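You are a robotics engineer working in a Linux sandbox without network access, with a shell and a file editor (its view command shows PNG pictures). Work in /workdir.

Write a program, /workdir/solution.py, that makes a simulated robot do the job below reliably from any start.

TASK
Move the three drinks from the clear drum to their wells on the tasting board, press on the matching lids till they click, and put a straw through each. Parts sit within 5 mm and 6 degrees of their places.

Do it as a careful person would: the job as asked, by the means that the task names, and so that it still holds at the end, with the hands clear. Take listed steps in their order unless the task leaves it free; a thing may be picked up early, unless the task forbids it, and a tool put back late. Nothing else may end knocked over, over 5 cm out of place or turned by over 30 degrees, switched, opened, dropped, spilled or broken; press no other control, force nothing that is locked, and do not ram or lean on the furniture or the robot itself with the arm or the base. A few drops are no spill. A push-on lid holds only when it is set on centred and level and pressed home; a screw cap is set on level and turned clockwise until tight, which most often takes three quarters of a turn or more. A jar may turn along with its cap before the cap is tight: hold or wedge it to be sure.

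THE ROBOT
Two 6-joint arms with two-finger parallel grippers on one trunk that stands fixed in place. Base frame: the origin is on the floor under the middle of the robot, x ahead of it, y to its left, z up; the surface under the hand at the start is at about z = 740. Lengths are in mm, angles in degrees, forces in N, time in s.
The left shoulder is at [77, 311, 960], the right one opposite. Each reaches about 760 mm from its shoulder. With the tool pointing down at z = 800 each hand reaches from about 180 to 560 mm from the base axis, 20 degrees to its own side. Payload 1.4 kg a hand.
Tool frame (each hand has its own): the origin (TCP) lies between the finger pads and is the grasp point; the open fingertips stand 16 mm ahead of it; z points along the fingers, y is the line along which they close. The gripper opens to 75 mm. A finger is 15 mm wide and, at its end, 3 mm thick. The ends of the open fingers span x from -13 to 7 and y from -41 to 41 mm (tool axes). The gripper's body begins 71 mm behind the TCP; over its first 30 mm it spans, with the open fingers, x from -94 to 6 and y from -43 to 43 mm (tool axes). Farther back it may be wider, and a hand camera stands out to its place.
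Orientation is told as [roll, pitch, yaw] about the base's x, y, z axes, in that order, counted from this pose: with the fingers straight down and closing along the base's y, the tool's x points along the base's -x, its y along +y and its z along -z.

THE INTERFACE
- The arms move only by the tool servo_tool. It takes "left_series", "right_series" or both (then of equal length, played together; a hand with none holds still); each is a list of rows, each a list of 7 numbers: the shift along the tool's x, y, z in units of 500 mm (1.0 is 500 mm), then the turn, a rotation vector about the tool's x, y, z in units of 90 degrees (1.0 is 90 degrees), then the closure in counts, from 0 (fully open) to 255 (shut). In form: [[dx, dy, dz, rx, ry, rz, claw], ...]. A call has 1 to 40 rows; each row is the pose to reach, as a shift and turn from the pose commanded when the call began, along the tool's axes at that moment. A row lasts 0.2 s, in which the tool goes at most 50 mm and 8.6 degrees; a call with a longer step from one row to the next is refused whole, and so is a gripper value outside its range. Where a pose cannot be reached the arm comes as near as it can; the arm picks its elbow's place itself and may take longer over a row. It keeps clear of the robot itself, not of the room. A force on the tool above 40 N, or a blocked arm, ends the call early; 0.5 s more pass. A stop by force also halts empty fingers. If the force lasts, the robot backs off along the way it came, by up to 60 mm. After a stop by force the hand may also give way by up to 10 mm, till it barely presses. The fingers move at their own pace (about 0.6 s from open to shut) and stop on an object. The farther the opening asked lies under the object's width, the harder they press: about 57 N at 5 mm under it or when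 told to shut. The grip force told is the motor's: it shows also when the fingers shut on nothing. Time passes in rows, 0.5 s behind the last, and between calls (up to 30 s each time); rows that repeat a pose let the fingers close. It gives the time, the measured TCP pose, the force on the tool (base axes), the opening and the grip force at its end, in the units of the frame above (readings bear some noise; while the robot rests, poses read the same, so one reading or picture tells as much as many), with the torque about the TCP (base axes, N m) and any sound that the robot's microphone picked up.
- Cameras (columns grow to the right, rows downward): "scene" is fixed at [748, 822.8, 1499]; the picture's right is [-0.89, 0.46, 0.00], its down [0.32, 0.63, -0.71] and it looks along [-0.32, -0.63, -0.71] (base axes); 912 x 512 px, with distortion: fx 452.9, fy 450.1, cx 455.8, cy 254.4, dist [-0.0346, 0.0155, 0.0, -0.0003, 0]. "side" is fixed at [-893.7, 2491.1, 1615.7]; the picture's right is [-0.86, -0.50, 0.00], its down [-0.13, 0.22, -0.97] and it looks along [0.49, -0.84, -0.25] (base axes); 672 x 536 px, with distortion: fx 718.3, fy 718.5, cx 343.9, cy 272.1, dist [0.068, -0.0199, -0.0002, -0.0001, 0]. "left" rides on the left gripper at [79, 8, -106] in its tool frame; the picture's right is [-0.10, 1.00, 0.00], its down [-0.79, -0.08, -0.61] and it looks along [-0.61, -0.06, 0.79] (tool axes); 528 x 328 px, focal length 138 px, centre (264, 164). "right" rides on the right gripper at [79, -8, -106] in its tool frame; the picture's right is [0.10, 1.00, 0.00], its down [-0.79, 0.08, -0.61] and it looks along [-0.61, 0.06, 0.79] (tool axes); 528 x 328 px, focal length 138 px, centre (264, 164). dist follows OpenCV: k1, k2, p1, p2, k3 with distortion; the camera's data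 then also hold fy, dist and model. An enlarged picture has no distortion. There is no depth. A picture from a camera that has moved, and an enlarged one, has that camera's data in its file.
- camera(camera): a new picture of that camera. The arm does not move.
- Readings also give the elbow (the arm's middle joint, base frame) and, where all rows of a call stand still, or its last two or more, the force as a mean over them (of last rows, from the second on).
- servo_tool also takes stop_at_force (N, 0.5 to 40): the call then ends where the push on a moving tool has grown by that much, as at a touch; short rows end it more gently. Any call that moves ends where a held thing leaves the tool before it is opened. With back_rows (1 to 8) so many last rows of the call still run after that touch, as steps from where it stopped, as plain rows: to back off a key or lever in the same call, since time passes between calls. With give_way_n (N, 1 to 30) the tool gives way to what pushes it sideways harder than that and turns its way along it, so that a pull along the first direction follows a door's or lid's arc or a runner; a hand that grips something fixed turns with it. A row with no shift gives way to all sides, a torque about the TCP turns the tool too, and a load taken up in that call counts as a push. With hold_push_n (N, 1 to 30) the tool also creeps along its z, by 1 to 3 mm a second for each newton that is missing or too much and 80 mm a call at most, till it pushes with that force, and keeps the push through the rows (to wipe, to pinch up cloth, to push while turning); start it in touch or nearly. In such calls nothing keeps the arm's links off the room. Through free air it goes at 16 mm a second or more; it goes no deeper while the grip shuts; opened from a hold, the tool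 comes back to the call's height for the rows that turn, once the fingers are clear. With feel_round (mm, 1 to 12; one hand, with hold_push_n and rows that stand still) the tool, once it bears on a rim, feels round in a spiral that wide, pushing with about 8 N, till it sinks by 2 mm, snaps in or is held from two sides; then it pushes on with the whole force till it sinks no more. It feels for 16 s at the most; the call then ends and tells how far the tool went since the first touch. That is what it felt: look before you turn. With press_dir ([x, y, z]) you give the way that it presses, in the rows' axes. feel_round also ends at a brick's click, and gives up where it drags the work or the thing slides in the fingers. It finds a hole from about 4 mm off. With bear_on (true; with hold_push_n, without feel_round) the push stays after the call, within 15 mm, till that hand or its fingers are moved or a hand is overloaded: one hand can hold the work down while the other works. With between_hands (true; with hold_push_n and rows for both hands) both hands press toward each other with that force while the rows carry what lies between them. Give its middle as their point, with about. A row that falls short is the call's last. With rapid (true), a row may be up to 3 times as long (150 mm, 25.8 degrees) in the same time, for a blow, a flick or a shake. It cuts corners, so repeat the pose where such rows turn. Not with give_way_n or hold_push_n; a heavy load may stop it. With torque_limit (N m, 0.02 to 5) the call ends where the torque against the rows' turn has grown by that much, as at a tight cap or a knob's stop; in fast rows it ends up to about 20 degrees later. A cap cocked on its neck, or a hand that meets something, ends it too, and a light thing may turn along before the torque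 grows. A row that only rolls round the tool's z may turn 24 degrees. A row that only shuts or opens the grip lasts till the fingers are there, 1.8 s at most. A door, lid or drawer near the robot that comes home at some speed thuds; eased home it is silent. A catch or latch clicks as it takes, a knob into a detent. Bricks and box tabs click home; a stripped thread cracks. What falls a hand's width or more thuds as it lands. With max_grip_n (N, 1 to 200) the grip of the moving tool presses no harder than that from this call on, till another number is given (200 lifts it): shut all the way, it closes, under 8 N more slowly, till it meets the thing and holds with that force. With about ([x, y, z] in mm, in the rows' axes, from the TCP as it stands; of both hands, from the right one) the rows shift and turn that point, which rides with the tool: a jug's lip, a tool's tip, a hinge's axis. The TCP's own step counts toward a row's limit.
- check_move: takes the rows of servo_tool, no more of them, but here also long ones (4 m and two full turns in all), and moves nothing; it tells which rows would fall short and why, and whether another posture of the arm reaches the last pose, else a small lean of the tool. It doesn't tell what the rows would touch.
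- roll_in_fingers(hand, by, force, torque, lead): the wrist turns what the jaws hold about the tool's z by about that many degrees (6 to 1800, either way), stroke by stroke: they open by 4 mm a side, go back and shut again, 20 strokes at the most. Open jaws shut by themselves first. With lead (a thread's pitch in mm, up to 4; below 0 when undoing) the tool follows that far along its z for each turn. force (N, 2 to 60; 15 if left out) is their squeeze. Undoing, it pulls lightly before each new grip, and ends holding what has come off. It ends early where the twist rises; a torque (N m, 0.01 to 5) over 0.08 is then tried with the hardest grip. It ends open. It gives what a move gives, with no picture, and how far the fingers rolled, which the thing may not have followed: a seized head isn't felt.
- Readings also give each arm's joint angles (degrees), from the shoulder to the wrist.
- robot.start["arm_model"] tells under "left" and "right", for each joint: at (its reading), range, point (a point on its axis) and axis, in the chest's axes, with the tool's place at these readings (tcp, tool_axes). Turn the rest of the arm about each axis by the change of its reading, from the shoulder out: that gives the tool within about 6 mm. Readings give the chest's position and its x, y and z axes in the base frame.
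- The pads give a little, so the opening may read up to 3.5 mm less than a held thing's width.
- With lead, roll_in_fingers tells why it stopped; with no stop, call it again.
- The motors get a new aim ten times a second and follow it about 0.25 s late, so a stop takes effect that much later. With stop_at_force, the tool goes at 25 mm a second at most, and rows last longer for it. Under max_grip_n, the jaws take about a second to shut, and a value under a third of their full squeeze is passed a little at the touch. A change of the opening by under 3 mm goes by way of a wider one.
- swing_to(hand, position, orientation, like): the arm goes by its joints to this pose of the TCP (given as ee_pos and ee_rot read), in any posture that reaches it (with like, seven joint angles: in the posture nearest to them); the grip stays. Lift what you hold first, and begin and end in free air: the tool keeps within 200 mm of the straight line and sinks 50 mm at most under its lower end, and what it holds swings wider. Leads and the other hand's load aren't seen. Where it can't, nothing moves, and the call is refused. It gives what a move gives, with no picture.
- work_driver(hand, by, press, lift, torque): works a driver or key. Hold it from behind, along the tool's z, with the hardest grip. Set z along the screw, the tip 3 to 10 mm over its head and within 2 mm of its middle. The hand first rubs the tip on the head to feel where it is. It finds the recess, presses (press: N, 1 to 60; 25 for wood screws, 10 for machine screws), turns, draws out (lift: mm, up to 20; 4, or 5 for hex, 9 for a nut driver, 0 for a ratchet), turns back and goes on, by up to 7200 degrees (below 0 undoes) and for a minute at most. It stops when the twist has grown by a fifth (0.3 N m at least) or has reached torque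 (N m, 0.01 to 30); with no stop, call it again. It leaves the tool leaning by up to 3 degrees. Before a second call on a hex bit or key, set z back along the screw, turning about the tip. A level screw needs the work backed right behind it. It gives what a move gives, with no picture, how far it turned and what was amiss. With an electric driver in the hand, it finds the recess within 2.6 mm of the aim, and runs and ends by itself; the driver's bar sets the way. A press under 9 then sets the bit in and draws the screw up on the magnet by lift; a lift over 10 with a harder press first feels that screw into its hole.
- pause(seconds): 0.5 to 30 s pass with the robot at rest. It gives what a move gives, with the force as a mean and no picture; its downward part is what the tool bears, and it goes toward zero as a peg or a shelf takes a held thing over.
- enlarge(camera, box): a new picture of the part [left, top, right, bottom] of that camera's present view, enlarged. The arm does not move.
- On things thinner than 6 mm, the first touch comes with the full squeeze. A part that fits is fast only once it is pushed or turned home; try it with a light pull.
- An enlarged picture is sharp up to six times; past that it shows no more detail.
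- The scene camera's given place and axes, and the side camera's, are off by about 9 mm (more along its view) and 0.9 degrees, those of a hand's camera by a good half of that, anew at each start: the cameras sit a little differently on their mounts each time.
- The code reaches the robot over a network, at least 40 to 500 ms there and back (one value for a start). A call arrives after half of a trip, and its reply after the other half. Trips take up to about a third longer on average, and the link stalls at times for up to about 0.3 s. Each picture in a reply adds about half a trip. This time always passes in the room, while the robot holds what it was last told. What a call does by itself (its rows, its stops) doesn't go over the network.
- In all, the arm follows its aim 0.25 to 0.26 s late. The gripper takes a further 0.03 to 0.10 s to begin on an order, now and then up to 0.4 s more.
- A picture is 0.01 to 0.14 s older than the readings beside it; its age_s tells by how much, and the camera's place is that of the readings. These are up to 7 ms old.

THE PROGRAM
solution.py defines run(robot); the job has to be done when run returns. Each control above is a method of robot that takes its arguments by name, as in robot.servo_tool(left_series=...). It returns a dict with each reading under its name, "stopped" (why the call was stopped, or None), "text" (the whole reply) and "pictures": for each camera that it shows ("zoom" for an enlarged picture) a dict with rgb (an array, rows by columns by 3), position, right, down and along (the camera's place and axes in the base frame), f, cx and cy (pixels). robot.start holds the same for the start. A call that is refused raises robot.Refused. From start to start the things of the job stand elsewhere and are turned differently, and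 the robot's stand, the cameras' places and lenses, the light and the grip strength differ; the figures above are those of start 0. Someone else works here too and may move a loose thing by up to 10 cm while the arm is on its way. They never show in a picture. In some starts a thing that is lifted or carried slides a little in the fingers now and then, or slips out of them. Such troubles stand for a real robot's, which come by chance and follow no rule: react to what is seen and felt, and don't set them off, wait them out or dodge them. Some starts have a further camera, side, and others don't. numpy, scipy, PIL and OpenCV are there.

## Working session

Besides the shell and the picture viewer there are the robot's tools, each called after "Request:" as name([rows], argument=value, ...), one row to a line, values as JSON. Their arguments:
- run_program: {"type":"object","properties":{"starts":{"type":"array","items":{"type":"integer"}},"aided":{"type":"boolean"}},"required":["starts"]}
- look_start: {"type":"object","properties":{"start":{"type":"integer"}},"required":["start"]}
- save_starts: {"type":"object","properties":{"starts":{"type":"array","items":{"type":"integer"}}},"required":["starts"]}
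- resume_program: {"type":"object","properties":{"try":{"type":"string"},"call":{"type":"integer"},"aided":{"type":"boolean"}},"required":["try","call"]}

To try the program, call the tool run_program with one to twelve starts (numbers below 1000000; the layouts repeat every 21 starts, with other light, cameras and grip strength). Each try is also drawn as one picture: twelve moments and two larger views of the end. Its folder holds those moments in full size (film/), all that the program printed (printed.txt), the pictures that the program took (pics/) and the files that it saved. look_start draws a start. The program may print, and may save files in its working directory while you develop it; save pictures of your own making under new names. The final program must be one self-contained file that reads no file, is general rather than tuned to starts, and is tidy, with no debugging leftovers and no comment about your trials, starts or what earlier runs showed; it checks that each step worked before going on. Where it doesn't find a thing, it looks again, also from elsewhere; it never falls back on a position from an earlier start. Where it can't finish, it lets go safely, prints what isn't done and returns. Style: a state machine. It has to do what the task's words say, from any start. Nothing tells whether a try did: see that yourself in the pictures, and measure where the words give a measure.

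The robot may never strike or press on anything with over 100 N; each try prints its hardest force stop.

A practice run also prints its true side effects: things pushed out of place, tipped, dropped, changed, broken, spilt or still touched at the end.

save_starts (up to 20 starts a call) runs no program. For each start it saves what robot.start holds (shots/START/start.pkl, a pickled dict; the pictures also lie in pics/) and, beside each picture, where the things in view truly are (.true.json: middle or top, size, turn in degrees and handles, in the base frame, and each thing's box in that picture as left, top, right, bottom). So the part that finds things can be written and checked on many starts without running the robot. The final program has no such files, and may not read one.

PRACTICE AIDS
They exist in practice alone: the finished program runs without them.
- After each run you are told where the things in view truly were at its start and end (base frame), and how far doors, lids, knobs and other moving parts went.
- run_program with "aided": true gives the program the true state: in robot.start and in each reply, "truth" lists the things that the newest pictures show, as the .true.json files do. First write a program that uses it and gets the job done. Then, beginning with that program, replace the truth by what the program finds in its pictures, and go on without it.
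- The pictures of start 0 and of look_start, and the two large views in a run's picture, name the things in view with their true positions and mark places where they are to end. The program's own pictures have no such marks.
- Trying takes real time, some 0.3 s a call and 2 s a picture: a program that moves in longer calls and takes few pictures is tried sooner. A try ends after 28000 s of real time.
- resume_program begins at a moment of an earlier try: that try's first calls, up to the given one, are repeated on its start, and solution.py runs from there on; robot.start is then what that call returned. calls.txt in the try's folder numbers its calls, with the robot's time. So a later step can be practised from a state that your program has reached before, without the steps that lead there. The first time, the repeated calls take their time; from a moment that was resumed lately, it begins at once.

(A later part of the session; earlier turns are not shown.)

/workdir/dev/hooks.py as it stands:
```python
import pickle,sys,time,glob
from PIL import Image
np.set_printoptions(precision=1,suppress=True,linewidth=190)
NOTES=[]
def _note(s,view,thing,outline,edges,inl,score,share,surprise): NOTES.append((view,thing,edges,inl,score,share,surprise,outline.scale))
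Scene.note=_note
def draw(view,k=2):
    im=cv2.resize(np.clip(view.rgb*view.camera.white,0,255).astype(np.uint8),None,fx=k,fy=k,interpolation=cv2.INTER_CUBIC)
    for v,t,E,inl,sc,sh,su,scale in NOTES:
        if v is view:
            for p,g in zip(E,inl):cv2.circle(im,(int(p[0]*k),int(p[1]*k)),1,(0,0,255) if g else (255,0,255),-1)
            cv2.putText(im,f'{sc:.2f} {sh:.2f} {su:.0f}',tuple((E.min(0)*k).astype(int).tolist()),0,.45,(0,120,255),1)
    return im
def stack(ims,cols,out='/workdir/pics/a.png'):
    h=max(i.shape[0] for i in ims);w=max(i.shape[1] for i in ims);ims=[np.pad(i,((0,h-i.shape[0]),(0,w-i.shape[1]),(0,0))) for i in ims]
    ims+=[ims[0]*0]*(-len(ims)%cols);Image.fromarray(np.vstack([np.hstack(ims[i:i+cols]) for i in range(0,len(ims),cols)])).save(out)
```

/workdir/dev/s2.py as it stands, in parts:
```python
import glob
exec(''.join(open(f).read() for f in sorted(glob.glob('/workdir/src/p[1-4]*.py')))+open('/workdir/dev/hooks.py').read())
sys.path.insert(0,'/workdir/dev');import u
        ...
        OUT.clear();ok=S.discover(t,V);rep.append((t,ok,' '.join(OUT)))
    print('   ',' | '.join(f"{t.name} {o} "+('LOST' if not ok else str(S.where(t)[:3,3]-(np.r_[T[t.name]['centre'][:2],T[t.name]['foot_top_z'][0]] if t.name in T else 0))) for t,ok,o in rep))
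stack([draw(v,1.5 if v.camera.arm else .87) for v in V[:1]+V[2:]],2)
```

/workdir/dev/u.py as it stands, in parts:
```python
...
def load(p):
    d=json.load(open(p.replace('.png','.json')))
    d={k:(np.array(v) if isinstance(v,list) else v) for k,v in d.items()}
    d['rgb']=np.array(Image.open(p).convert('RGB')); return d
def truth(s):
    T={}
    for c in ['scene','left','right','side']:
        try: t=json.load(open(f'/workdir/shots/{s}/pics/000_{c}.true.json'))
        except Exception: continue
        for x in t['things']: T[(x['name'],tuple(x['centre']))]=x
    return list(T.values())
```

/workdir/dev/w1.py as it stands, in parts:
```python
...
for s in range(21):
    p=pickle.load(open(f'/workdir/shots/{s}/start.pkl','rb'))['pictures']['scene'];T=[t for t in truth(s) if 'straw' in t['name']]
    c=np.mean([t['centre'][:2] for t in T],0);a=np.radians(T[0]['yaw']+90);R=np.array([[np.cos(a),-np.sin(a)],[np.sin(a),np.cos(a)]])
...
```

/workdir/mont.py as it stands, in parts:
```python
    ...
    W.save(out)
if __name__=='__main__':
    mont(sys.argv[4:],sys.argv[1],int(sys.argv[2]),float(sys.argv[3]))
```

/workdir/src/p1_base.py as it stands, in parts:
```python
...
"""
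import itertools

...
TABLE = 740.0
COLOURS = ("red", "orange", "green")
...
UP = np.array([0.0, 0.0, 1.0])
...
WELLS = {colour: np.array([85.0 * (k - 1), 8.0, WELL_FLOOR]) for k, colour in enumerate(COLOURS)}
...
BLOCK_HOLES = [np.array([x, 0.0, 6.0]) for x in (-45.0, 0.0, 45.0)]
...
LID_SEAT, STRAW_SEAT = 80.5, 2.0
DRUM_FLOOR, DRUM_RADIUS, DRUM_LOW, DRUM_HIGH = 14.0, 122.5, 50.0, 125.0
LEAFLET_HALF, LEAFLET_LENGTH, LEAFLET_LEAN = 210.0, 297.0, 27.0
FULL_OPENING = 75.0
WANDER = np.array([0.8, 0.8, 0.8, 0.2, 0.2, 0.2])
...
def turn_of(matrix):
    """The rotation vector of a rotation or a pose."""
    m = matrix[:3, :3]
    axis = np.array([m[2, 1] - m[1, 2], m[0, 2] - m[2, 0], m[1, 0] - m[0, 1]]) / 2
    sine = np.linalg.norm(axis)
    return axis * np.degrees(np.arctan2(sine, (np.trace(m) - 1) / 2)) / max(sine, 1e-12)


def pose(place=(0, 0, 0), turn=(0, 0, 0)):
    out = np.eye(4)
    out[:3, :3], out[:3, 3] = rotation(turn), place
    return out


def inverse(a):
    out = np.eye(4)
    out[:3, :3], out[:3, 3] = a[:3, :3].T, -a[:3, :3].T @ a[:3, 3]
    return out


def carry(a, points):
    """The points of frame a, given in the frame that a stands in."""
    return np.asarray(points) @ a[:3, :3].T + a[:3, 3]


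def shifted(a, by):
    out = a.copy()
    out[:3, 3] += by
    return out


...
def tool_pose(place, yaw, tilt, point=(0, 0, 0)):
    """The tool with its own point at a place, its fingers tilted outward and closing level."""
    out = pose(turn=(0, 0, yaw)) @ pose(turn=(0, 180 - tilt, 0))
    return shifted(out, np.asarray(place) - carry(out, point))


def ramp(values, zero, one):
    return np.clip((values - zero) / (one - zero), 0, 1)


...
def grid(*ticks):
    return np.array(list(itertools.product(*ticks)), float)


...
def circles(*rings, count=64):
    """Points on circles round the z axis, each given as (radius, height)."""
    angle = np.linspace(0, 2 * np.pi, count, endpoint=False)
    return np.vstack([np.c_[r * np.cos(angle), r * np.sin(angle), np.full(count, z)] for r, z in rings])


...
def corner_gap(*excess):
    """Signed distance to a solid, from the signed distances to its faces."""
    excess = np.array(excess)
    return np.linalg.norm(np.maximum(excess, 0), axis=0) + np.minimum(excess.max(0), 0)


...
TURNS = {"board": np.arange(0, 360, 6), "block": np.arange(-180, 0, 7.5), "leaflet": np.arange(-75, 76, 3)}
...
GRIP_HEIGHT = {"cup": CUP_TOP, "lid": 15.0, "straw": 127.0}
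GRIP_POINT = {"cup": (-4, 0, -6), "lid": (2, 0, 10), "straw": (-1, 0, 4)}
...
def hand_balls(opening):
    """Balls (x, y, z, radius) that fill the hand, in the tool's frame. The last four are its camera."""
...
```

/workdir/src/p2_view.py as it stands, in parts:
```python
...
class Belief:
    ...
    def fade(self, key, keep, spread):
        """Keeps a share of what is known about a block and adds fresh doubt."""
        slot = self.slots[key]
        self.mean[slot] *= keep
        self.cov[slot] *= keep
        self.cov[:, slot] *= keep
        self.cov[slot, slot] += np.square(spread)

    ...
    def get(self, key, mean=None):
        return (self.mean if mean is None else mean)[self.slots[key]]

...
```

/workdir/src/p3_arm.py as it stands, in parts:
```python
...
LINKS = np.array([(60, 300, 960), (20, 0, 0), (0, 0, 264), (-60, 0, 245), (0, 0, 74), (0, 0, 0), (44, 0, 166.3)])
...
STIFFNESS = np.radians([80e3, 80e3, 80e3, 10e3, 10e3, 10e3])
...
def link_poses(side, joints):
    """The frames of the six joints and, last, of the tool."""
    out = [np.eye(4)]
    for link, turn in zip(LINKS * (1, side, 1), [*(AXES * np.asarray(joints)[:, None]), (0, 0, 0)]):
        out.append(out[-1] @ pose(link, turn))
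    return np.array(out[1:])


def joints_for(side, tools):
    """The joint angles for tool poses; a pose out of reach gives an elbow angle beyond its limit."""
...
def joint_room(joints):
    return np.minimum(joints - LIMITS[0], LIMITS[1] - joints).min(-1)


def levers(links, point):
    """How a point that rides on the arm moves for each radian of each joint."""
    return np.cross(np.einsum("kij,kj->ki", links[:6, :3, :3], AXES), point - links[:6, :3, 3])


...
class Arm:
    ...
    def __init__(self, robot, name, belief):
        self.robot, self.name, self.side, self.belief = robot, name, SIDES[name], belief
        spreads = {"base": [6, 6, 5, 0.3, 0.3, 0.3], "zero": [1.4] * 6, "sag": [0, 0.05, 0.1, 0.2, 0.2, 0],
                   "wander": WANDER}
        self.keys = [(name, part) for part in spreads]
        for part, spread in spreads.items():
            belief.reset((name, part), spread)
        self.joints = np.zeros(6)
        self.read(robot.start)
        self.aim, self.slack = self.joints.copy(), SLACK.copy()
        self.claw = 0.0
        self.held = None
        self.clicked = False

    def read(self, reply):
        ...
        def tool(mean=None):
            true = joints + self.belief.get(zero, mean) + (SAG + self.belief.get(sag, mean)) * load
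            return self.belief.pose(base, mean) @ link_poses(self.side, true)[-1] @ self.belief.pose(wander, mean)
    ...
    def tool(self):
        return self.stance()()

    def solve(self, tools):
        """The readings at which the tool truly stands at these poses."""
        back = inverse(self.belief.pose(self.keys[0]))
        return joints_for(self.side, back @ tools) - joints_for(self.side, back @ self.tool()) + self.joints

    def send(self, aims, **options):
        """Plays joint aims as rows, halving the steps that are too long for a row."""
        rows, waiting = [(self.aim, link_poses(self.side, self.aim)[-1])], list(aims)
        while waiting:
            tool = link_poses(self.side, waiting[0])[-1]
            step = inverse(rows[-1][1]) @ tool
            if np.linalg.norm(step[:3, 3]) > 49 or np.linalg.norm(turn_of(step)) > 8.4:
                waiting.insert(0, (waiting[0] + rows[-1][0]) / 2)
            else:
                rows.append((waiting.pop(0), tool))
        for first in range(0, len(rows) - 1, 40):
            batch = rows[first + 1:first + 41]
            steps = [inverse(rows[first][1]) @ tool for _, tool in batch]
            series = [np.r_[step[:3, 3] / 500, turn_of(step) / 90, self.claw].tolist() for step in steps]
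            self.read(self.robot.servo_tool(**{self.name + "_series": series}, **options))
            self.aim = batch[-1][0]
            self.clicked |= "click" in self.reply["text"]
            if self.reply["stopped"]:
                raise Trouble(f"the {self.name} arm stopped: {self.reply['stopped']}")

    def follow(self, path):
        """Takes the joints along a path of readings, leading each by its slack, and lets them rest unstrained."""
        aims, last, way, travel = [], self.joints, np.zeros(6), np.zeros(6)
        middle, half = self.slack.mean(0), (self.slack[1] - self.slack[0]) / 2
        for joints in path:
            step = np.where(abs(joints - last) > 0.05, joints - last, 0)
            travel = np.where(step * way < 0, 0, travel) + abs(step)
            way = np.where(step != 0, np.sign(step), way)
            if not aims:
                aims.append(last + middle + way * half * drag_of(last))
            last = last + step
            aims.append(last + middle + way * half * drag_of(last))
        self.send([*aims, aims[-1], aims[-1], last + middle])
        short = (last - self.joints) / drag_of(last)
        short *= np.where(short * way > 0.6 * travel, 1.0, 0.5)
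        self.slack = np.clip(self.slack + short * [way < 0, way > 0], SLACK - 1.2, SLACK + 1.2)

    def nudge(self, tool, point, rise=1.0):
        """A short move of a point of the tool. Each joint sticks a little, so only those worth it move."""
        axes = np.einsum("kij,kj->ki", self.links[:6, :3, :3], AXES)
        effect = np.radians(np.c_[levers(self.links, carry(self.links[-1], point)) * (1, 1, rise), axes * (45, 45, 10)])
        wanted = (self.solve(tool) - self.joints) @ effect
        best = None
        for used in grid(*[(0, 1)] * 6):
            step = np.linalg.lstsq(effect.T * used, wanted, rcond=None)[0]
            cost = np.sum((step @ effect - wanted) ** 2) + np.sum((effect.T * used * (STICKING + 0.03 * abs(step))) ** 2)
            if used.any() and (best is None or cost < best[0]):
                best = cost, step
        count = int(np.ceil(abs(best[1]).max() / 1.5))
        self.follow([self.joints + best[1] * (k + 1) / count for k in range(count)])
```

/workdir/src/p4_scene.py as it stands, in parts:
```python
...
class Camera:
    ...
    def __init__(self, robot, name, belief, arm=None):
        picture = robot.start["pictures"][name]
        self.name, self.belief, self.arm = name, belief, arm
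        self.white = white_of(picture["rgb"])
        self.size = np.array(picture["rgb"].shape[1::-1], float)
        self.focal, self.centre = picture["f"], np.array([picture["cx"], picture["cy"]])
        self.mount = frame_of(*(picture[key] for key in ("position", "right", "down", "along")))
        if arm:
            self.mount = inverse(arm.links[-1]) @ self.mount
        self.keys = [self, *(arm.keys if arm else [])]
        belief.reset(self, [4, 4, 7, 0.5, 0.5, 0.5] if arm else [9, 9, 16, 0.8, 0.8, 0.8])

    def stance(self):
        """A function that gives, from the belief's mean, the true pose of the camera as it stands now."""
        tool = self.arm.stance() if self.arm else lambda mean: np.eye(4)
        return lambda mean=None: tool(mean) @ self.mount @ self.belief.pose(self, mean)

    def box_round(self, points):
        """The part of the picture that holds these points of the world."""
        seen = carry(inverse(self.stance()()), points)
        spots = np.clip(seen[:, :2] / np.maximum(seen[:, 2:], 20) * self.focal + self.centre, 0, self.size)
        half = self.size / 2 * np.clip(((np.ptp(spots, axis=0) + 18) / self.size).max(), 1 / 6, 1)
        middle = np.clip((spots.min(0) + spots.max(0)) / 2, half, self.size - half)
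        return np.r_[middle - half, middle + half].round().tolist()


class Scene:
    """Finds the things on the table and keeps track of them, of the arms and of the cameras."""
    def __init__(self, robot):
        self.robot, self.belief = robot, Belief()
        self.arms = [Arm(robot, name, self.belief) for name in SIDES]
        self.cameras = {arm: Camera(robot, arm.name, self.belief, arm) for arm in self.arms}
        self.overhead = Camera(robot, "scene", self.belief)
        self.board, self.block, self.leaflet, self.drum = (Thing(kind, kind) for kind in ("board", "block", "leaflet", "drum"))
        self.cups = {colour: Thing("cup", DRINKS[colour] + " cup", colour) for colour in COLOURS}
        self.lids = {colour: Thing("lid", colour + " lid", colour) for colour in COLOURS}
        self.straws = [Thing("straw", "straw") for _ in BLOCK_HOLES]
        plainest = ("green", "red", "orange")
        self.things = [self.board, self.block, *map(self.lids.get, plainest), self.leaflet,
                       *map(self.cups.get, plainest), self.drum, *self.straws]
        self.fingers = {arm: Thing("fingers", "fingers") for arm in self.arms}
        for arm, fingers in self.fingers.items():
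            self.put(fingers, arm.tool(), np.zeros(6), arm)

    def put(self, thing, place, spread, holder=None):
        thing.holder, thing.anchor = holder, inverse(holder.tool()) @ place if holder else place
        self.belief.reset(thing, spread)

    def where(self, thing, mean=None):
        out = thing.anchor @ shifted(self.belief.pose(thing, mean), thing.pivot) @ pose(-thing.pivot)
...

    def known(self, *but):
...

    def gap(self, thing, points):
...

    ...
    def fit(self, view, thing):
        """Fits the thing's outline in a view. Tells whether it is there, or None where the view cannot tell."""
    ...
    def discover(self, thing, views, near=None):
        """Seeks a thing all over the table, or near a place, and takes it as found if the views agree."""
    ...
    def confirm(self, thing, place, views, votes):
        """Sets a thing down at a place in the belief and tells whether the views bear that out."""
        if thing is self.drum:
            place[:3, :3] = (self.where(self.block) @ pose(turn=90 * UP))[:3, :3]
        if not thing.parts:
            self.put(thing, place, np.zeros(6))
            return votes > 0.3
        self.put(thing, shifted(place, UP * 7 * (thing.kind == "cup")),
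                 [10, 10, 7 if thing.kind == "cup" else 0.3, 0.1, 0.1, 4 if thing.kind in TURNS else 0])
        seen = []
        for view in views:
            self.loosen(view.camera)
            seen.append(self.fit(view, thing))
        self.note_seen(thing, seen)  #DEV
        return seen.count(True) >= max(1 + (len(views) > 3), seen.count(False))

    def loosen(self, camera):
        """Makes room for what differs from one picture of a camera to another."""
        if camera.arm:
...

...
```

View /workdir/pics/b.png

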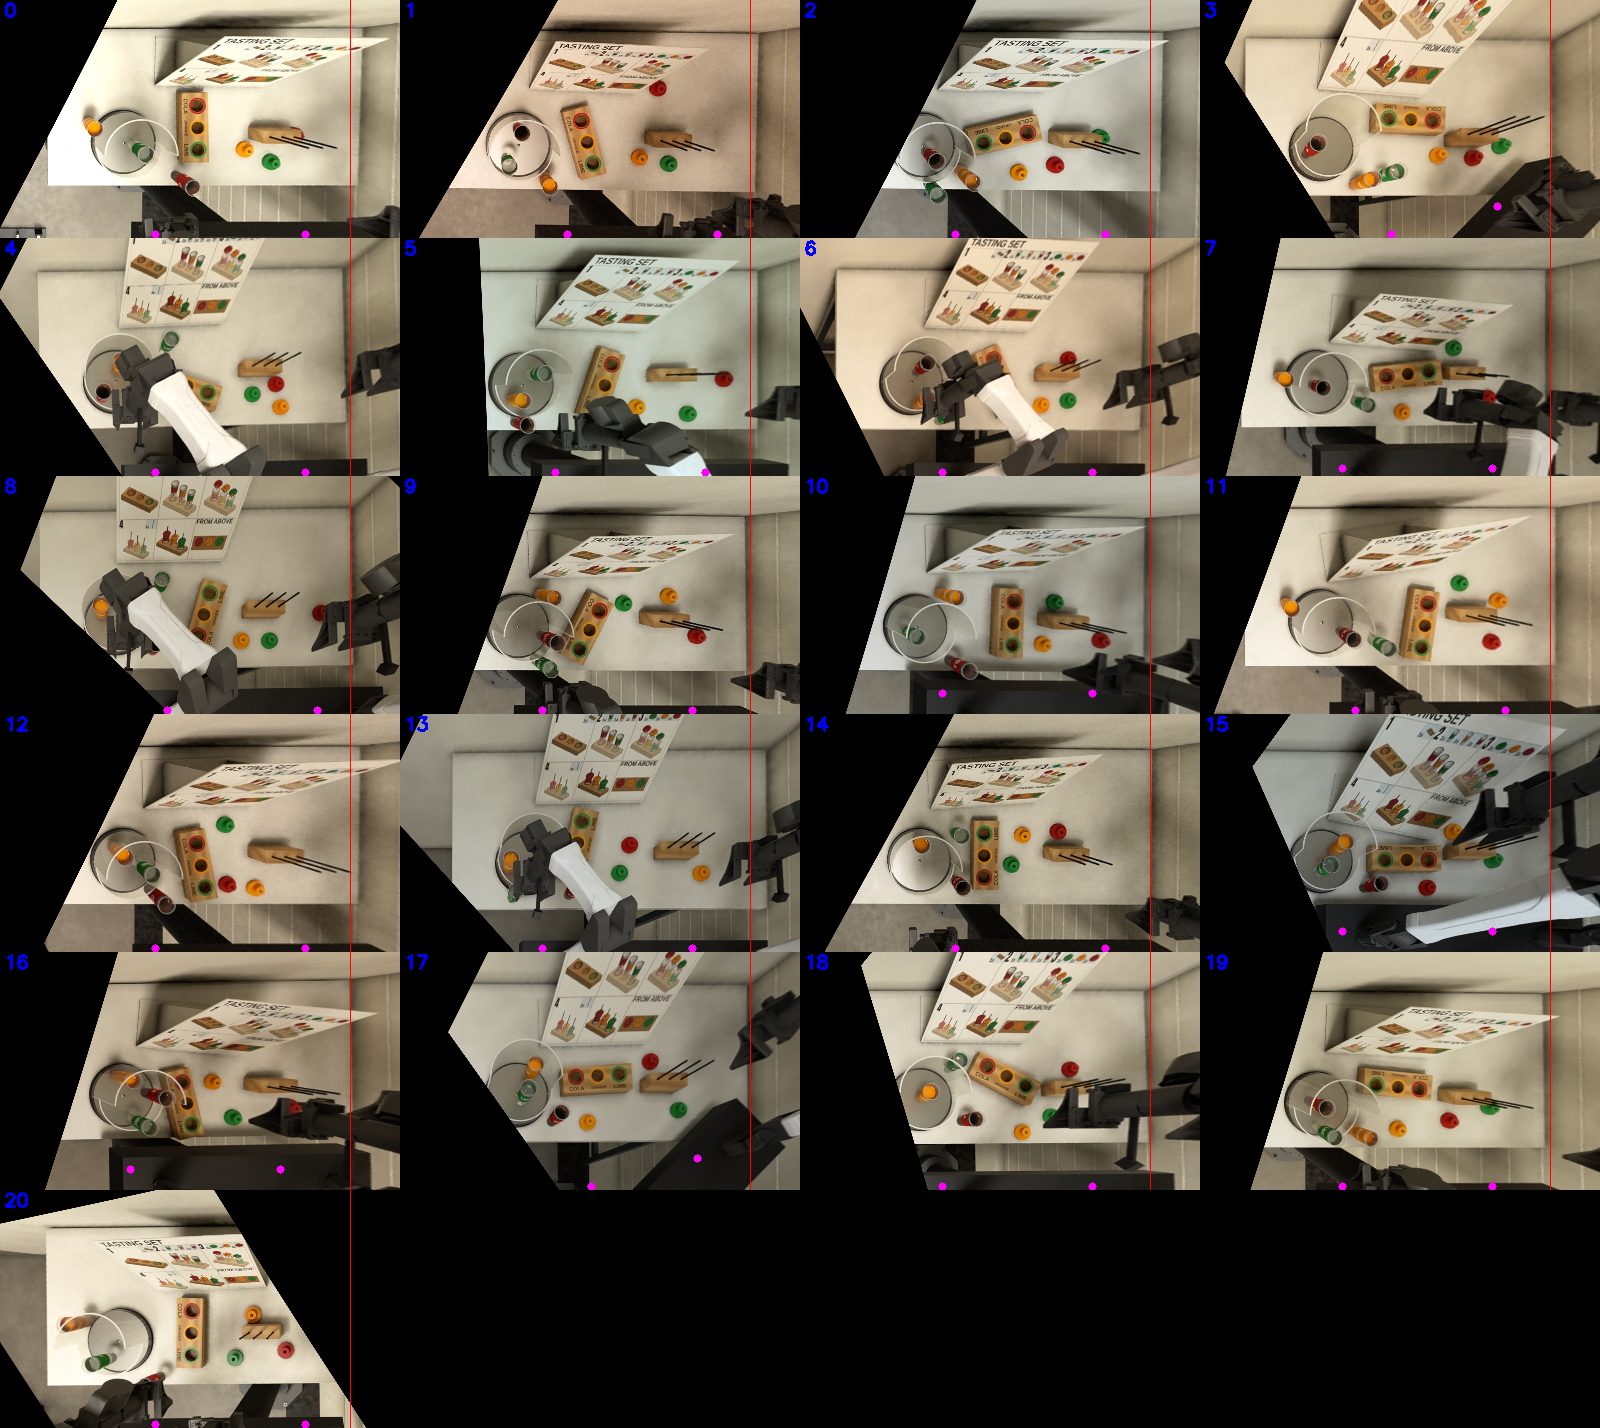

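```bash
cd /workdir && python3 - <<'E'
def sub(f,*pairs):
    s=open(f).read()
    for a,b in pairs:
        assert s.count(a)==1,(f,a,s.count(a));s=s.replace(a,b)
    open(f,'w').write(s)
open('dev/ed.py','w').write('''def sub(f,*pairs):
    f='/workdir/src/'+f;s=open(f).read()
    for a,b in pairs:
        assert s.count(a)==1,(f,a,s.count(a));s=s.replace(a,b)
    open(f,'w').write(s)
def cut(f,a,b,new):
    f='/workdir/src/'+f;s=open(f).read();i=s.index(a);j=s.index(b,i+1) if b else len(s)
    open(f,'w').write(s[:i]+new+s[j:])
''')
sub('src/p4_scene.py',('''self.leaflet,
                       *map(self.cups.get, plainest), self.drum, *self.straws]''','''self.leaflet, self.drum,
                       *map(self.cups.get, plainest), *self.straws]'''),
('''        self.put(thing, shifted(place, UP * 7 * (thing.kind == "cup")),
                 [10, 10, 7 if thing.kind == "cup" else 0.3, 0.1, 0.1, 4 if thing.kind in TURNS else 0])
''','''        if thing.kind in GRIP_HEIGHT and self.drum.anchor is not None and self.gap(self.drum, place[:3, 3] + 5 * UP) < 0:
            place = shifted(place, UP * DRUM_FLOOR)
        self.put(thing, place, [10, 10, 0.3, 0.1, 0.1, 4 if thing.kind in TURNS else 0])
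'''),
('max(1 + (len(views) > 3), seen.count(False))','max(1 + (len(views) > 3 and votes < 1.2), seen.count(False))'))
s=open('src/p4_scene.py').read()
s+='''
    def extent(self, things):
        return np.vstack([carry(self.where(thing), points[::3]) for thing in things for points, _ in thing.parts])

    def look(self, camera, things, points=None):
        """Fits things in a new picture of them, or of some points, and tells for each whether it is there."""
        view = self.view(camera, self.extent(things) if points is None else points)
        return self.track(view, things)

    def track(self, view, things):
        if not view.camera.arm:
            self.loosen(view.camera)
        for thing in things:
            self.belief.fade(thing, 1, [0.15, 0.15, 0.15, 0.1, 0.1, 0] if thing.holder else [0.15, 0.15, 0, 0, 0, 0])
        seen = {thing: self.fit(view, thing) for thing in things}
        standing = [seen[thing] for thing in things if not thing.holder]
        if view.camera.arm and standing.count(False) > max(1, standing.count(True)):
            self.belief.fade(view.camera.arm.keys[-1], 1, 5 * WANDER)
            seen.update({thing: self.fit(view, thing) for thing in things if not seen[thing]})
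        return seen

    def review(self, arm):
        """Looks over the table and finds again what is not in its place. Returns the things that have moved."""
        things = [thing for thing in self.known() if thing.parts and not thing.holder and thing.kind != "straw"]
        views = [self.view(self.cameras[arm]), self.view(self.overhead, self.extent(things) + circles((100, 0), count=4)[:, None])]
        seen = [self.track(view, things) for view in views]
        moved = []
        for thing in things:
            results = [result[thing] for result in seen]
            before = self.where(thing)
            if False in results and True not in results and self.discover(thing, views, before[:3, 3]):
                change = inverse(before) @ self.where(thing)
                if np.linalg.norm(change[:3, 3]) > 8 or thing.kind in TURNS and abs(turn_of(change)[2]) > 5:
                    moved.append(thing)
        return moved
'''
s=s.replace("seen = carry(inverse(self.stance()()), points)","seen = carry(inverse(self.stance()()), points).reshape(-1, 3)")
open('src/p4_scene.py','w').write(s)
sub('src/p3_arm.py',('''            if self.reply["stopped"]:
''','''            if self.reply["stopped"]:
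                self.aim = self.joints
'''),
('''        self.held = None
''','''        self.weight = 0.0
'''),
('''    def follow(self, path):
''','''    def bearing(self, force, point=(0, 0, 0)):
        """The lead of the aims at which the tool holds its load and pushes down with a force at a point."""
        reach = levers(self.links, carry(self.links[-1], point))[:, 2]
        return self.slack.mean(0) + reach * (self.weight - force) / STIFFNESS

    def follow(self, path, free=True):
'''),
('middle, half = self.slack.mean(0),','middle, half = self.bearing(0),'),
('short *= np.where(short * way > 0.6 * travel, 1.0, 0.5)','short *= np.where(short * way > 0.6 * travel, 1.0, 0.5) * free'),
('''    def nudge(self, tool, point, rise=1.0):''','''    def glide(self, tool, free=True):
        """A straight, slow move."""
        start = self.tool()
        shift, turn = tool[:3, 3] - start[:3, 3], turn_of(inverse(start) @ tool)
        shares = np.linspace(0, 1, 2 + int(max(np.linalg.norm(shift) / 9, np.linalg.norm(turn) / 3)))[1:]
        self.follow(self.solve(np.array([shifted(start @ pose(turn=k * turn), k * shift) for k in shares])), free)

    def nudge(self, tool, point, rise=1.0, free=True):'''),
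('for k in range(count)])\n','''for k in range(count)], free)

    def press(self, force, point):
        """Pushes down on what a point of the tool already touches, and eases off again."""
        shares = [0.2, 0.4, 0.6, 0.8, 1, 1, 1, 1, 0.6, 0.3, 0]
        self.send([self.joints + self.bearing(force * share, point) for share in shares])

    def grip(self, opening, force=200):
        self.claw = float(np.clip(255 * (1 - opening / FULL_OPENING), 0, 255))
        self.send([self.joints + self.bearing(0)] * (4 if opening else 8), max_grip_n=force)
'''),
('count = int(np.ceil(abs(best[1]).max() / 1.5))','count = 1 + int(abs(best[1]).max() / 1.5)'))
E
cat > src/p5_plan.py <<'E'


# ---------------------------------------------------------------- planning

TILTS, SWINGS = np.arange(0, 73, 6.0), np.arange(-78, 79, 13.0)
# For each loose part: how wide the fingers open for it, how far over its grip the empty hand
# waits, and how far the part rises to be clear of its place.
OPENING = {"cup": 75.0, "lid": 50.0, "straw": 28.0}
HOVER = {"cup": 45.0, "lid": 30.0, "straw": 45.0}
LIFT = {"cup": 45.0, "lid": 30.0, "straw": 60.0}
ENTRY = {"cup": 45.0, "lid": 25.0, "straw": 115.0}

Move = collections.namedtuple("Move", "cost arm thing target tilt pick_yaw place_yaw final")


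def grip_pose(thing, place, yaw, tilt, height=0.0):
    return tool_pose(place + thing.pivot + UP * height, yaw, tilt, GRIP_POINT[thing.kind])


def rest_pose(arm):
    return tool_pose((240, 290 * arm.side, 1050), 0, 22)


def load_balls(thing, tilt):
    """Balls that fill a part, in the frame of the tool that holds it upright."""
    points, radius = {"cup": (np.vstack([circles((9, 12), (12, 35), (14, 58), (16, 78), count=6)]), 15),
                      "lid": (circles((25, 4), count=10), 8),
                      "straw": (grid([0], [0], range(0, 130, 12)), 6)}[thing.kind]
    return np.c_[carry(inverse(grip_pose(thing, np.zeros(3), 0, tilt)), points), np.full(len(points), radius)]


class Planner:
    """Chooses the arm, the grip and the way for a move, clear of everything on and round the table."""

    def __init__(self, scene):
        self.scene = scene

    def gaps(self, arm, tools, balls, ignored=()):
        """For each obstacle, its least distance from the balls at each tool pose."""
        scene = self.scene
        centres = np.einsum("...ij,bj->...bi", tools[..., :3, :3], balls[:, :3]) + tools[..., None, :3, 3]
        radii = balls[:, 3] + 0.03 * np.linalg.norm(balls[:, :3], axis=1)
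        gaps = [centres[..., 2] - TABLE, corner_gap(centres[..., 0] - 125, abs(centres[..., 2] - 940) - 70)]
        for thing in scene.known(*ignored):
            if not thing.holder and scene.gap(thing, tools[..., :3, 3]).min() < 260:
                gaps.append(scene.gap(thing, centres) - {"leaflet": 6, "drum": 3}.get(thing.kind, 0))
        if scene.block.anchor is not None:
            gaps.append((WALLS - carry(inverse(scene.where(scene.block)), centres)[..., :2]).min(-1))
        for other in scene.arms:
            if other is not arm:
                local = carry(inverse(other.tool()), centres)
                gaps.append(corner_gap(abs(local[..., 0] + 12) - 130, abs(local[..., 1]) - 75, local[..., 2] - 16))
        return (np.array(gaps) - radii).min(-1)

    def grips(self, arm, thing, place, rise, tilts=TILTS, careful=True):
        """The yaws to try for holding a thing at a place, and the cost of each at each tilt."""
        outward = place - LINKS[0] * (1, arm.side, 1)
        yaws = np.degrees(np.arctan2(outward[1], outward[0])) + (SWINGS if careful else np.zeros(1))
        tools = np.array([[grip_pose(thing, place, yaw, tilt) for yaw in yaws] for tilt in tilts])
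        column = np.array([pose(UP * height) @ tools for height in np.linspace(0, rise + 8, 4)])
        room = joint_room(arm.solve(column)).min(0)
        cost = 0.025 * abs(tilts - 24)[:, None] + ((yaws - yaws.mean()) / 55) ** 2 + 2 * ramp(room, 14, 0) ** 2
        cost[room < 0] = np.inf
        able = np.isfinite(cost)
        if careful and able.any():
            ignored = [thing, self.scene.cups[thing.colour]] if thing.kind == "lid" and place[2] > TABLE + 50 else [thing]
            gaps = self.gaps(arm, column[:, able], hand_balls(OPENING[thing.kind]), ignored).min(1)
            cost[able] += np.where(gaps.min(0) > 0, 5 * (ramp(gaps, 20, 0) ** 3).sum(0), np.inf)
        return yaws, cost

    def route(self, arm, start, goal, opening, thing=None, tilt=0.0):
        """Tool poses, one for a row, that lead up, across and down to the goal; None if there is no way."""
        balls = np.vstack([hand_balls(opening), load_balls(thing, tilt)]) if thing else hand_balls(opening)
        shift, turn = goal[:3, 3] - start[:3, 3], turn_of(inverse(start) @ goal)
        shoulder = LINKS[0] * (1, arm.side, 1)
        best = 8, None
        for height in np.arange(min(start[2, 3], goal[2, 3]), 1090, 20):
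            rises = [max(height - end[2, 3], 0) for end in (start, goal)]
            up, down = ([shifted(end, UP * z) for z in np.linspace(0, rise, 1 + int(np.ceil(rise / 18)))]
                        for end, rise in zip((start, goal), rises))
            for bow in (0, 70, 140):
                count = 3 + int(max((np.linalg.norm(shift) + bow) / 26, np.linalg.norm(turn) / 4.5))
                shares = np.linspace(0, 1, count)[1:-1]
                shares -= 0.08 * np.sin(2 * np.pi * shares)
                across = [shifted(up[-1] @ pose(turn=k * turn), k * (down[-1] - up[-1])[:3, 3]) for k in shares]
                tools = np.array(up + across + down[::-1])
                inward = (shoulder - tools[:, :3, 3]) * (1, 1, 0)
                pulls = np.arange(0, 130, 4.0)[:, None] + np.pad(bow * np.sin(np.pi * shares), (len(up), len(down)))
                options = np.repeat(tools[None], len(pulls), axis=0)
                options[..., :3, 3] += pulls[..., None] * inward / np.linalg.norm(inward, axis=1)[:, None]
                able = joint_room(arm.solve(options)) > -1
                able[0, 0] = True
                if not able.any(0).all() or not able[0, -1]:
                    continue
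                tools = options[able.argmax(0), np.arange(len(tools))]
                gaps = self.gaps(arm, tools, balls, [thing]).min(0)
                away = [np.linalg.norm((tools - end)[:, :2, 3], axis=1) for end in (start, goal)]
                excused = (gaps > gaps[0] - 3 + 0.3 * away[0]) | (gaps > gaps[-1] - 3 + 0.3 * away[1])
                excused |= (gaps > 3) & (np.minimum(*away) < 1)
                least = gaps[~excused].min(initial=99)
                if least > 22:
                    return tools[1:]
                if least > best[0]:
                    best = least, tools[1:]
        return best[1]

    def direct(self, thing, source, target, final):
        """The moves that take a thing from one place to another in one grip, the best first."""
        moves = []
        for arm in self.scene.arms:
            picks, pick_cost = self.grips(arm, thing, source, LIFT[thing.kind])
            if np.isfinite(pick_cost).any():
                places, place_cost = self.grips(arm, thing, target, ENTRY[thing.kind])
                moves += [Move(first.min() + second.min(), arm, thing, target, tilt, picks[first.argmin()],
                               places[second.argmin()], final) for tilt, first, second in zip(TILTS, pick_cost, place_cost)]
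        for move in sorted(moves, key=lambda move: move.cost):
            if np.isfinite(move.cost):
                start = grip_pose(thing, source, move.pick_yaw, move.tilt, LIFT[thing.kind])
                goal = grip_pose(thing, target, move.place_yaw, move.tilt, ENTRY[thing.kind])
                if self.route(move.arm, start, goal, OPENING[thing.kind], thing, move.tilt) is not None:
                    return move
        return None

    def free_places(self, thing):
        """Places where a thing may be set down for a while, with the room that each has round it."""
        scene = self.scene
        block = scene.where(scene.block)
        if thing.kind == "straw":
            places = carry(block, BLOCK_HOLES)
            room = np.min([scene.gap(straw, places + 20 * UP) for straw in scene.straws if straw is not thing], axis=0)
            return places[room > 20], room[room > 20] + 100
        places = carry(block, grid(np.arange(-600, 250, 25), np.arange(-140, 200, 25), [0]))
        room = np.min([scene.gap(other, places + height * UP) for other in scene.known(thing) for height in (4, 80)], axis=0)
        return places[room > 45], room[room > 45]

    def plan(self, thing, target):
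        """The next move of a thing toward its target: straight there, or to a place where it can be gripped anew."""
        source = self.scene.where(thing)[:3, 3]
        best = self.direct(thing, source, target, True)
        if best and best.cost < 8:
            return best

        def ease(place):
            return np.array([self.grips(arm, thing, place, ENTRY[thing.kind], careful=False)[1] for arm in self.scene.arms])
        ends = ease(source), ease(target)
        places, room = self.free_places(thing)
        costs = np.array([sum((end + middle).min() for end in ends) for middle in map(ease, places)]) + 4 * ramp(room, 90, 45)
        costs[np.linalg.norm(places - source, axis=1) < 30] = np.inf
        for _ in range(8):
            if not np.isfinite(costs).any():
                break
            place = places[costs.argmin()]
            costs[np.linalg.norm(places - place, axis=1) < 40] = np.inf
            first = self.direct(thing, source, place, False)
            second = first and self.direct(thing, place, target, True)
            if second and (best is None or first.cost + second.cost + 3 < best.cost):
                best = first._replace(cost=first.cost + second.cost + 3)
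        return best
E
sed -i 's/^import itertools/import collections\nimport itertools/; s/^FULL_OPENING = 75.0/WALLS = np.array([370.0, 420.0])  # beside and behind the table, in the frame of the straws'"'"' block\nFULL_OPENING = 75.0/' src/p1_base.py
cat > dev/pl1.py <<'E'
import glob
exec(''.join(open(f).read() for f in sorted(glob.glob('/workdir/src/p[1-5]*.py')))+open('/workdir/dev/hooks.py').read())
sys.path.insert(0,'/workdir/dev');import u,os
Scene.note_peak=Scene.note_seen=lambda *a:None
def scene_of(s):
    st=pickle.load(open(f'/workdir/shots/{s}/start.pkl','rb'))
    class R: start=st
    T=u.truth(s);Z=np.zeros(6);P=lambda t:pose([*t['centre'][:2],t['foot_top_z'][0]],[0,0,t['yaw']])
    sw=sorted([t for t in T if 'straw' in t['name']],key=lambda t:-t['centre'][1]);f=f'/workdir/dev/leaf{s}.npy'
    if not os.path.exists(f):
        S=Scene(R);V=[S.view(c,picture=st['pictures'][c.name]) for c in (S.overhead,*S.cameras.values())]
        for t in S.things[:6]:S.discover(t,V)
        np.save(f,inverse(S.where(S.block))@S.where(S.leaflet))
    S=Scene(R);B=shifted(P(sw[1]),-6*UP);S.put(S.block,B,Z);S.put(S.leaflet,B@np.load(f),Z);S.put(S.drum,B@pose((-572,-32,0),(0,0,90)),Z)
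    for t,w in zip(S.straws,sw):S.put(t,P(w),Z)
    for t in T:
        for x in S.things:
            if x.parts and x.name==t['name'].replace('taster ','').replace('tasting ',''):S.put(x,P(t),Z)
    for a in S.arms:
        a.joints=joints_for(a.side,rest_pose(a));a.links=link_poses(a.side,a.joints)
    return S
if __name__=='__main__':
  for s in map(int,sys.argv[1:]):
    S=scene_of(s);P=Planner(S);out=[];t0=time.time();W={c:carry(S.where(S.board),WELLS[c]) for c in COLOURS};free=list(S.straws)
    for kind,h in(('cup',0),('lid',LID_SEAT),('straw',STRAW_SEAT)):
        todo=sorted(COLOURS,key=lambda c:-np.linalg.norm(W[c][:2]))
        while todo:
            M=[]
            for c in todo:
                for t in(free if kind=='straw' else [(S.cups if kind=='cup' else S.lids)[c]]):
                    m=P.plan(t,W[c]+UP*h)
                    if m:M.append((m.cost,c,m))
                if M and min(x[0] for x in M)<8:break
            if not M: out.append(f'NO {kind} {todo}');break
            _,c,m=min(M,key=lambda x:x[0]);src=S.where(m.thing)[:3,3]
            r=P.route(m.arm,rest_pose(m.arm),grip_pose(m.thing,src,m.pick_yaw,m.tilt,HOVER[kind]),OPENING[kind])
            S.put(m.thing,pose(m.target),np.zeros(6))
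            r2=P.route(m.arm,grip_pose(m.thing,m.target,m.place_yaw,m.tilt,HOVER[kind]),rest_pose(m.arm),OPENING[kind])
            out.append(f"{kind[0]}{c[0]}{'' if m.final else '*'} {m.arm.name[0].upper()}{m.tilt:.0f} {m.cost:.1f}"+'!'*(r is None)+'?'*(r2 is None))
            if m.final:
                todo.remove(c)
                if kind=='straw':free.remove(m.thing)
    print(s,' | '.join(out),round(time.time()-t0),flush=True)
E
export OMP_NUM_THREADS=1; python3 dev/pl1.py $(seq 0 10) > /tmp/a.txt 2>&1 & OMP_NUM_THREADS=1 python3 dev/pl1.py $(seq 11 20) > /tmp/b.txt 2>&1; wait; cat /tmp/a.txt /tmp/b.txt
```

```text
0 cr L24 0.0 | co L24 5.2 | cg L24 0.0 | lo L24 1.4 | lg L24 1.3 | lr* R42 8.7 | lr L24 1.3 | sr L36 0.7 | so L42 1.0 | sg L48 1.3 10
1 cr L36 0.9 | co L24 0.0 | cg L24 0.0 | lo L24 1.3 | lg L24 1.3 | lr* R42 10.5 | lr L24 1.3 | sr L30 0.4 | so L36 0.7 | sg L42 1.0 10
2 cr L24 0.0 | cg L24 0.0 | co L24 0.1 | lr L24 1.3 | lg* R24 6.9 | lg L24 1.3 | lo L24 1.3 | sr L42 1.0 | sg L48 1.3 | so R54 1.6 4
3 cg R30 0.3 | co R30 0.4 | NO cup ['red'] | lg R30 2.4 | lo R42 2.7 | lr R42 3.4 | sg R42 1.0 | so R30 0.4 | sr R24 0.1 2
4 cr L24 0.2 | co L24 0.6 | cg L30 1.0 | lo L36 1.9 | lg L24 1.3 | lr* R30 7.4 | lr L24 1.3 | sr L42 1.0 | so L48 1.3 | sg R36 0.7 11
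5 cr L24 0.4 | co L24 0.0 | cg L24 0.6 | lr R42 2.2 | lo L24 1.3 | lg R30 1.7 | sr L36 0.7 | so L42 1.0 | sg L48 1.3 2
6 cr L30 0.3 | co L24 0.1 | cg L24 0.2 | lo L24 1.3 | lr* R24 7.9 | lr L30 1.6 | lg R24 1.3 | sr L48 1.4 | so R36 0.9 | sg R24 0.1 7
7 cg L24 0.1 | cr L24 0.0 | co L12 1.9 | lg R24 1.8 | lr R24 1.3 | lo L24 1.3 | sg R24 0.1 | sr L36 0.7 | so R24 0.3 2
8 cg L24 0.0 | co L24 0.6 | cr L24 0.0 | lg L24 1.3 | lo L24 1.3 | lr R36 2.0 | sg L30 0.4 | so L36 0.7 | sr L42 1.0 2
9 cr L24 0.2 | co L18 2.1 | cg L24 0.1 | lr R36 1.9 | lo R30 2.0 | lg L30 1.6 | sr L42 1.0 | so R42 1.0 | sg L48 1.3 2
10 cr L6 2.3 | co L18 1.0 | cg L24 0.3 | lr R24 1.3 | lo R24 1.3 | lg R0 4.1 | sr R30 0.4 | so R24 0.1 | sg R24 0.1 2
11 cr L24 0.5 | cg L24 0.0 | NO cup ['orange'] | lr R30 1.6 | lo R24 1.3 | lg R30 2.1 | sr L36 0.7 | so R30 0.4 | sg R24 0.1 5
12 cr L24 0.1 | co L30 1.0 | cg L24 1.0 | lr L24 1.3 | lo L24 1.3 | lg L30 1.7 | sr L36 0.7 | so L42 1.0 | sg R36 0.8 2
13 cg L36 1.0 | co L24 0.2 | cr L30 1.5 | lg L36 1.9 | lo* R24 6.8 | lo L24 1.3 | lr L30 1.7 | sg L48 1.4 | so L54 1.9 | sr R60 1.9 3
14 cg L24 0.8 | co L42 1.7 | cr L24 0.2 | lg L24 1.3 | lo L24 1.3 | lr R42 4.5 | sg L36 0.7 | so L42 1.0 | sr L48 1.3 2
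15 cg L24 0.0 | co L24 1.1 | cr L24 0.5 | lg R30 1.7 | lo R24 2.2 | lr L24 1.3 | sg L30 0.4 | so R24 0.1 | sr R24 0.1 2
16 cr L36 3.5 | co L36 6.5 | cg L24 1.9 | lr R24 1.6 | lo R24 1.3 | lg R24 1.3 | sr R36 0.7 | so R24 0.1 | sg R24 0.1 2
17 cr R30 0.3 | cg R72 6.3 | NO cup ['orange'] | lr R30 2.5 | lo R24 1.3 | lg R18 2.3 | sr R42 1.0 | so R24 0.4 | sg R24 0.1 2
18 cr L24 0.0 | co L24 0.6 | cg L24 1.1 | lr R48 7.0 | lo L24 1.3 | lg L24 1.3 | sr L42 1.0 | so R42 1.3 | sg R30 0.4 2
19 cg L24 0.0 | co L24 0.2 | cr L24 0.1 | lg R48 4.1 | lo L24 1.3 | lr L24 1.3 | sg L42 1.0 | so L48 1.3 | sr R36 0.7 2
20 cr L24 0.2 | co L36 6.1 | cg L24 0.0 | lr L48 4.0 | lg L24 1.3 | lo* R18 11.4 | lo L24 1.3 | sr L36 0.7 | so L42 1.0 | sg R36 0.8 10
```

```bash
cd /workdir && cat > dev/pl2.py <<'E'
from pl1 import *
for s,c in((3,'red'),(11,'orange'),(17,'orange'),(17,'green'),(16,'orange')):
    S=scene_of(s);P=Planner(S);t=S.cups[c];src=S.where(t)[:3,3];print(s,c,carry(inverse(S.where(S.drum)),src))
    for a in S.arms:
        y,C=P.grips(a,t,src,45)
        for tl,r in zip(TILTS,C):
            if np.isfinite(r).any():
                top=max(h for h in range(0,250,5) if joint_room(a.solve(grip_pose(t,src,y[r.argmin()],tl,h)))>0)
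                print('  ',a.name,tl,SWINGS[r.argmin()],r.min().round(1),'top',top)
E
cd dev && python3 pl2.py; cd ..; python3 - <<'E'
import pickle,cv2,numpy as np
from PIL import Image
ims=[]
for s in(3,17):
    st,L=pickle.load(open(f'runs/012_start{s}/log.pkl','rb'))
    ims.append([r['pictures']['zoom']['rgb'] for k,kw,r in L if kw.get('camera')=='scene'][0])
h=min(i.shape[0] for i in ims)
Image.fromarray(np.hstack([i[:h] for i in ims])).save('pics/a.png')
E
```

```text
3 red [-27.4   62.98  14.  ]
11 orange [ 69. 138.   0.]
   left 18.0 26.0 4.4 top 60
17 orange [ 58.87 -47.33  14.  ]
17 green [-29.52 -19.75  14.  ]
   left 60.0 0.0 0.9 top 115
   left 66.0 0.0 1.1 top 175
   left 72.0 0.0 2.2 top 225
16 orange [77. 30. 14.]
   left 36.0 13.0 6.2 top 245
```

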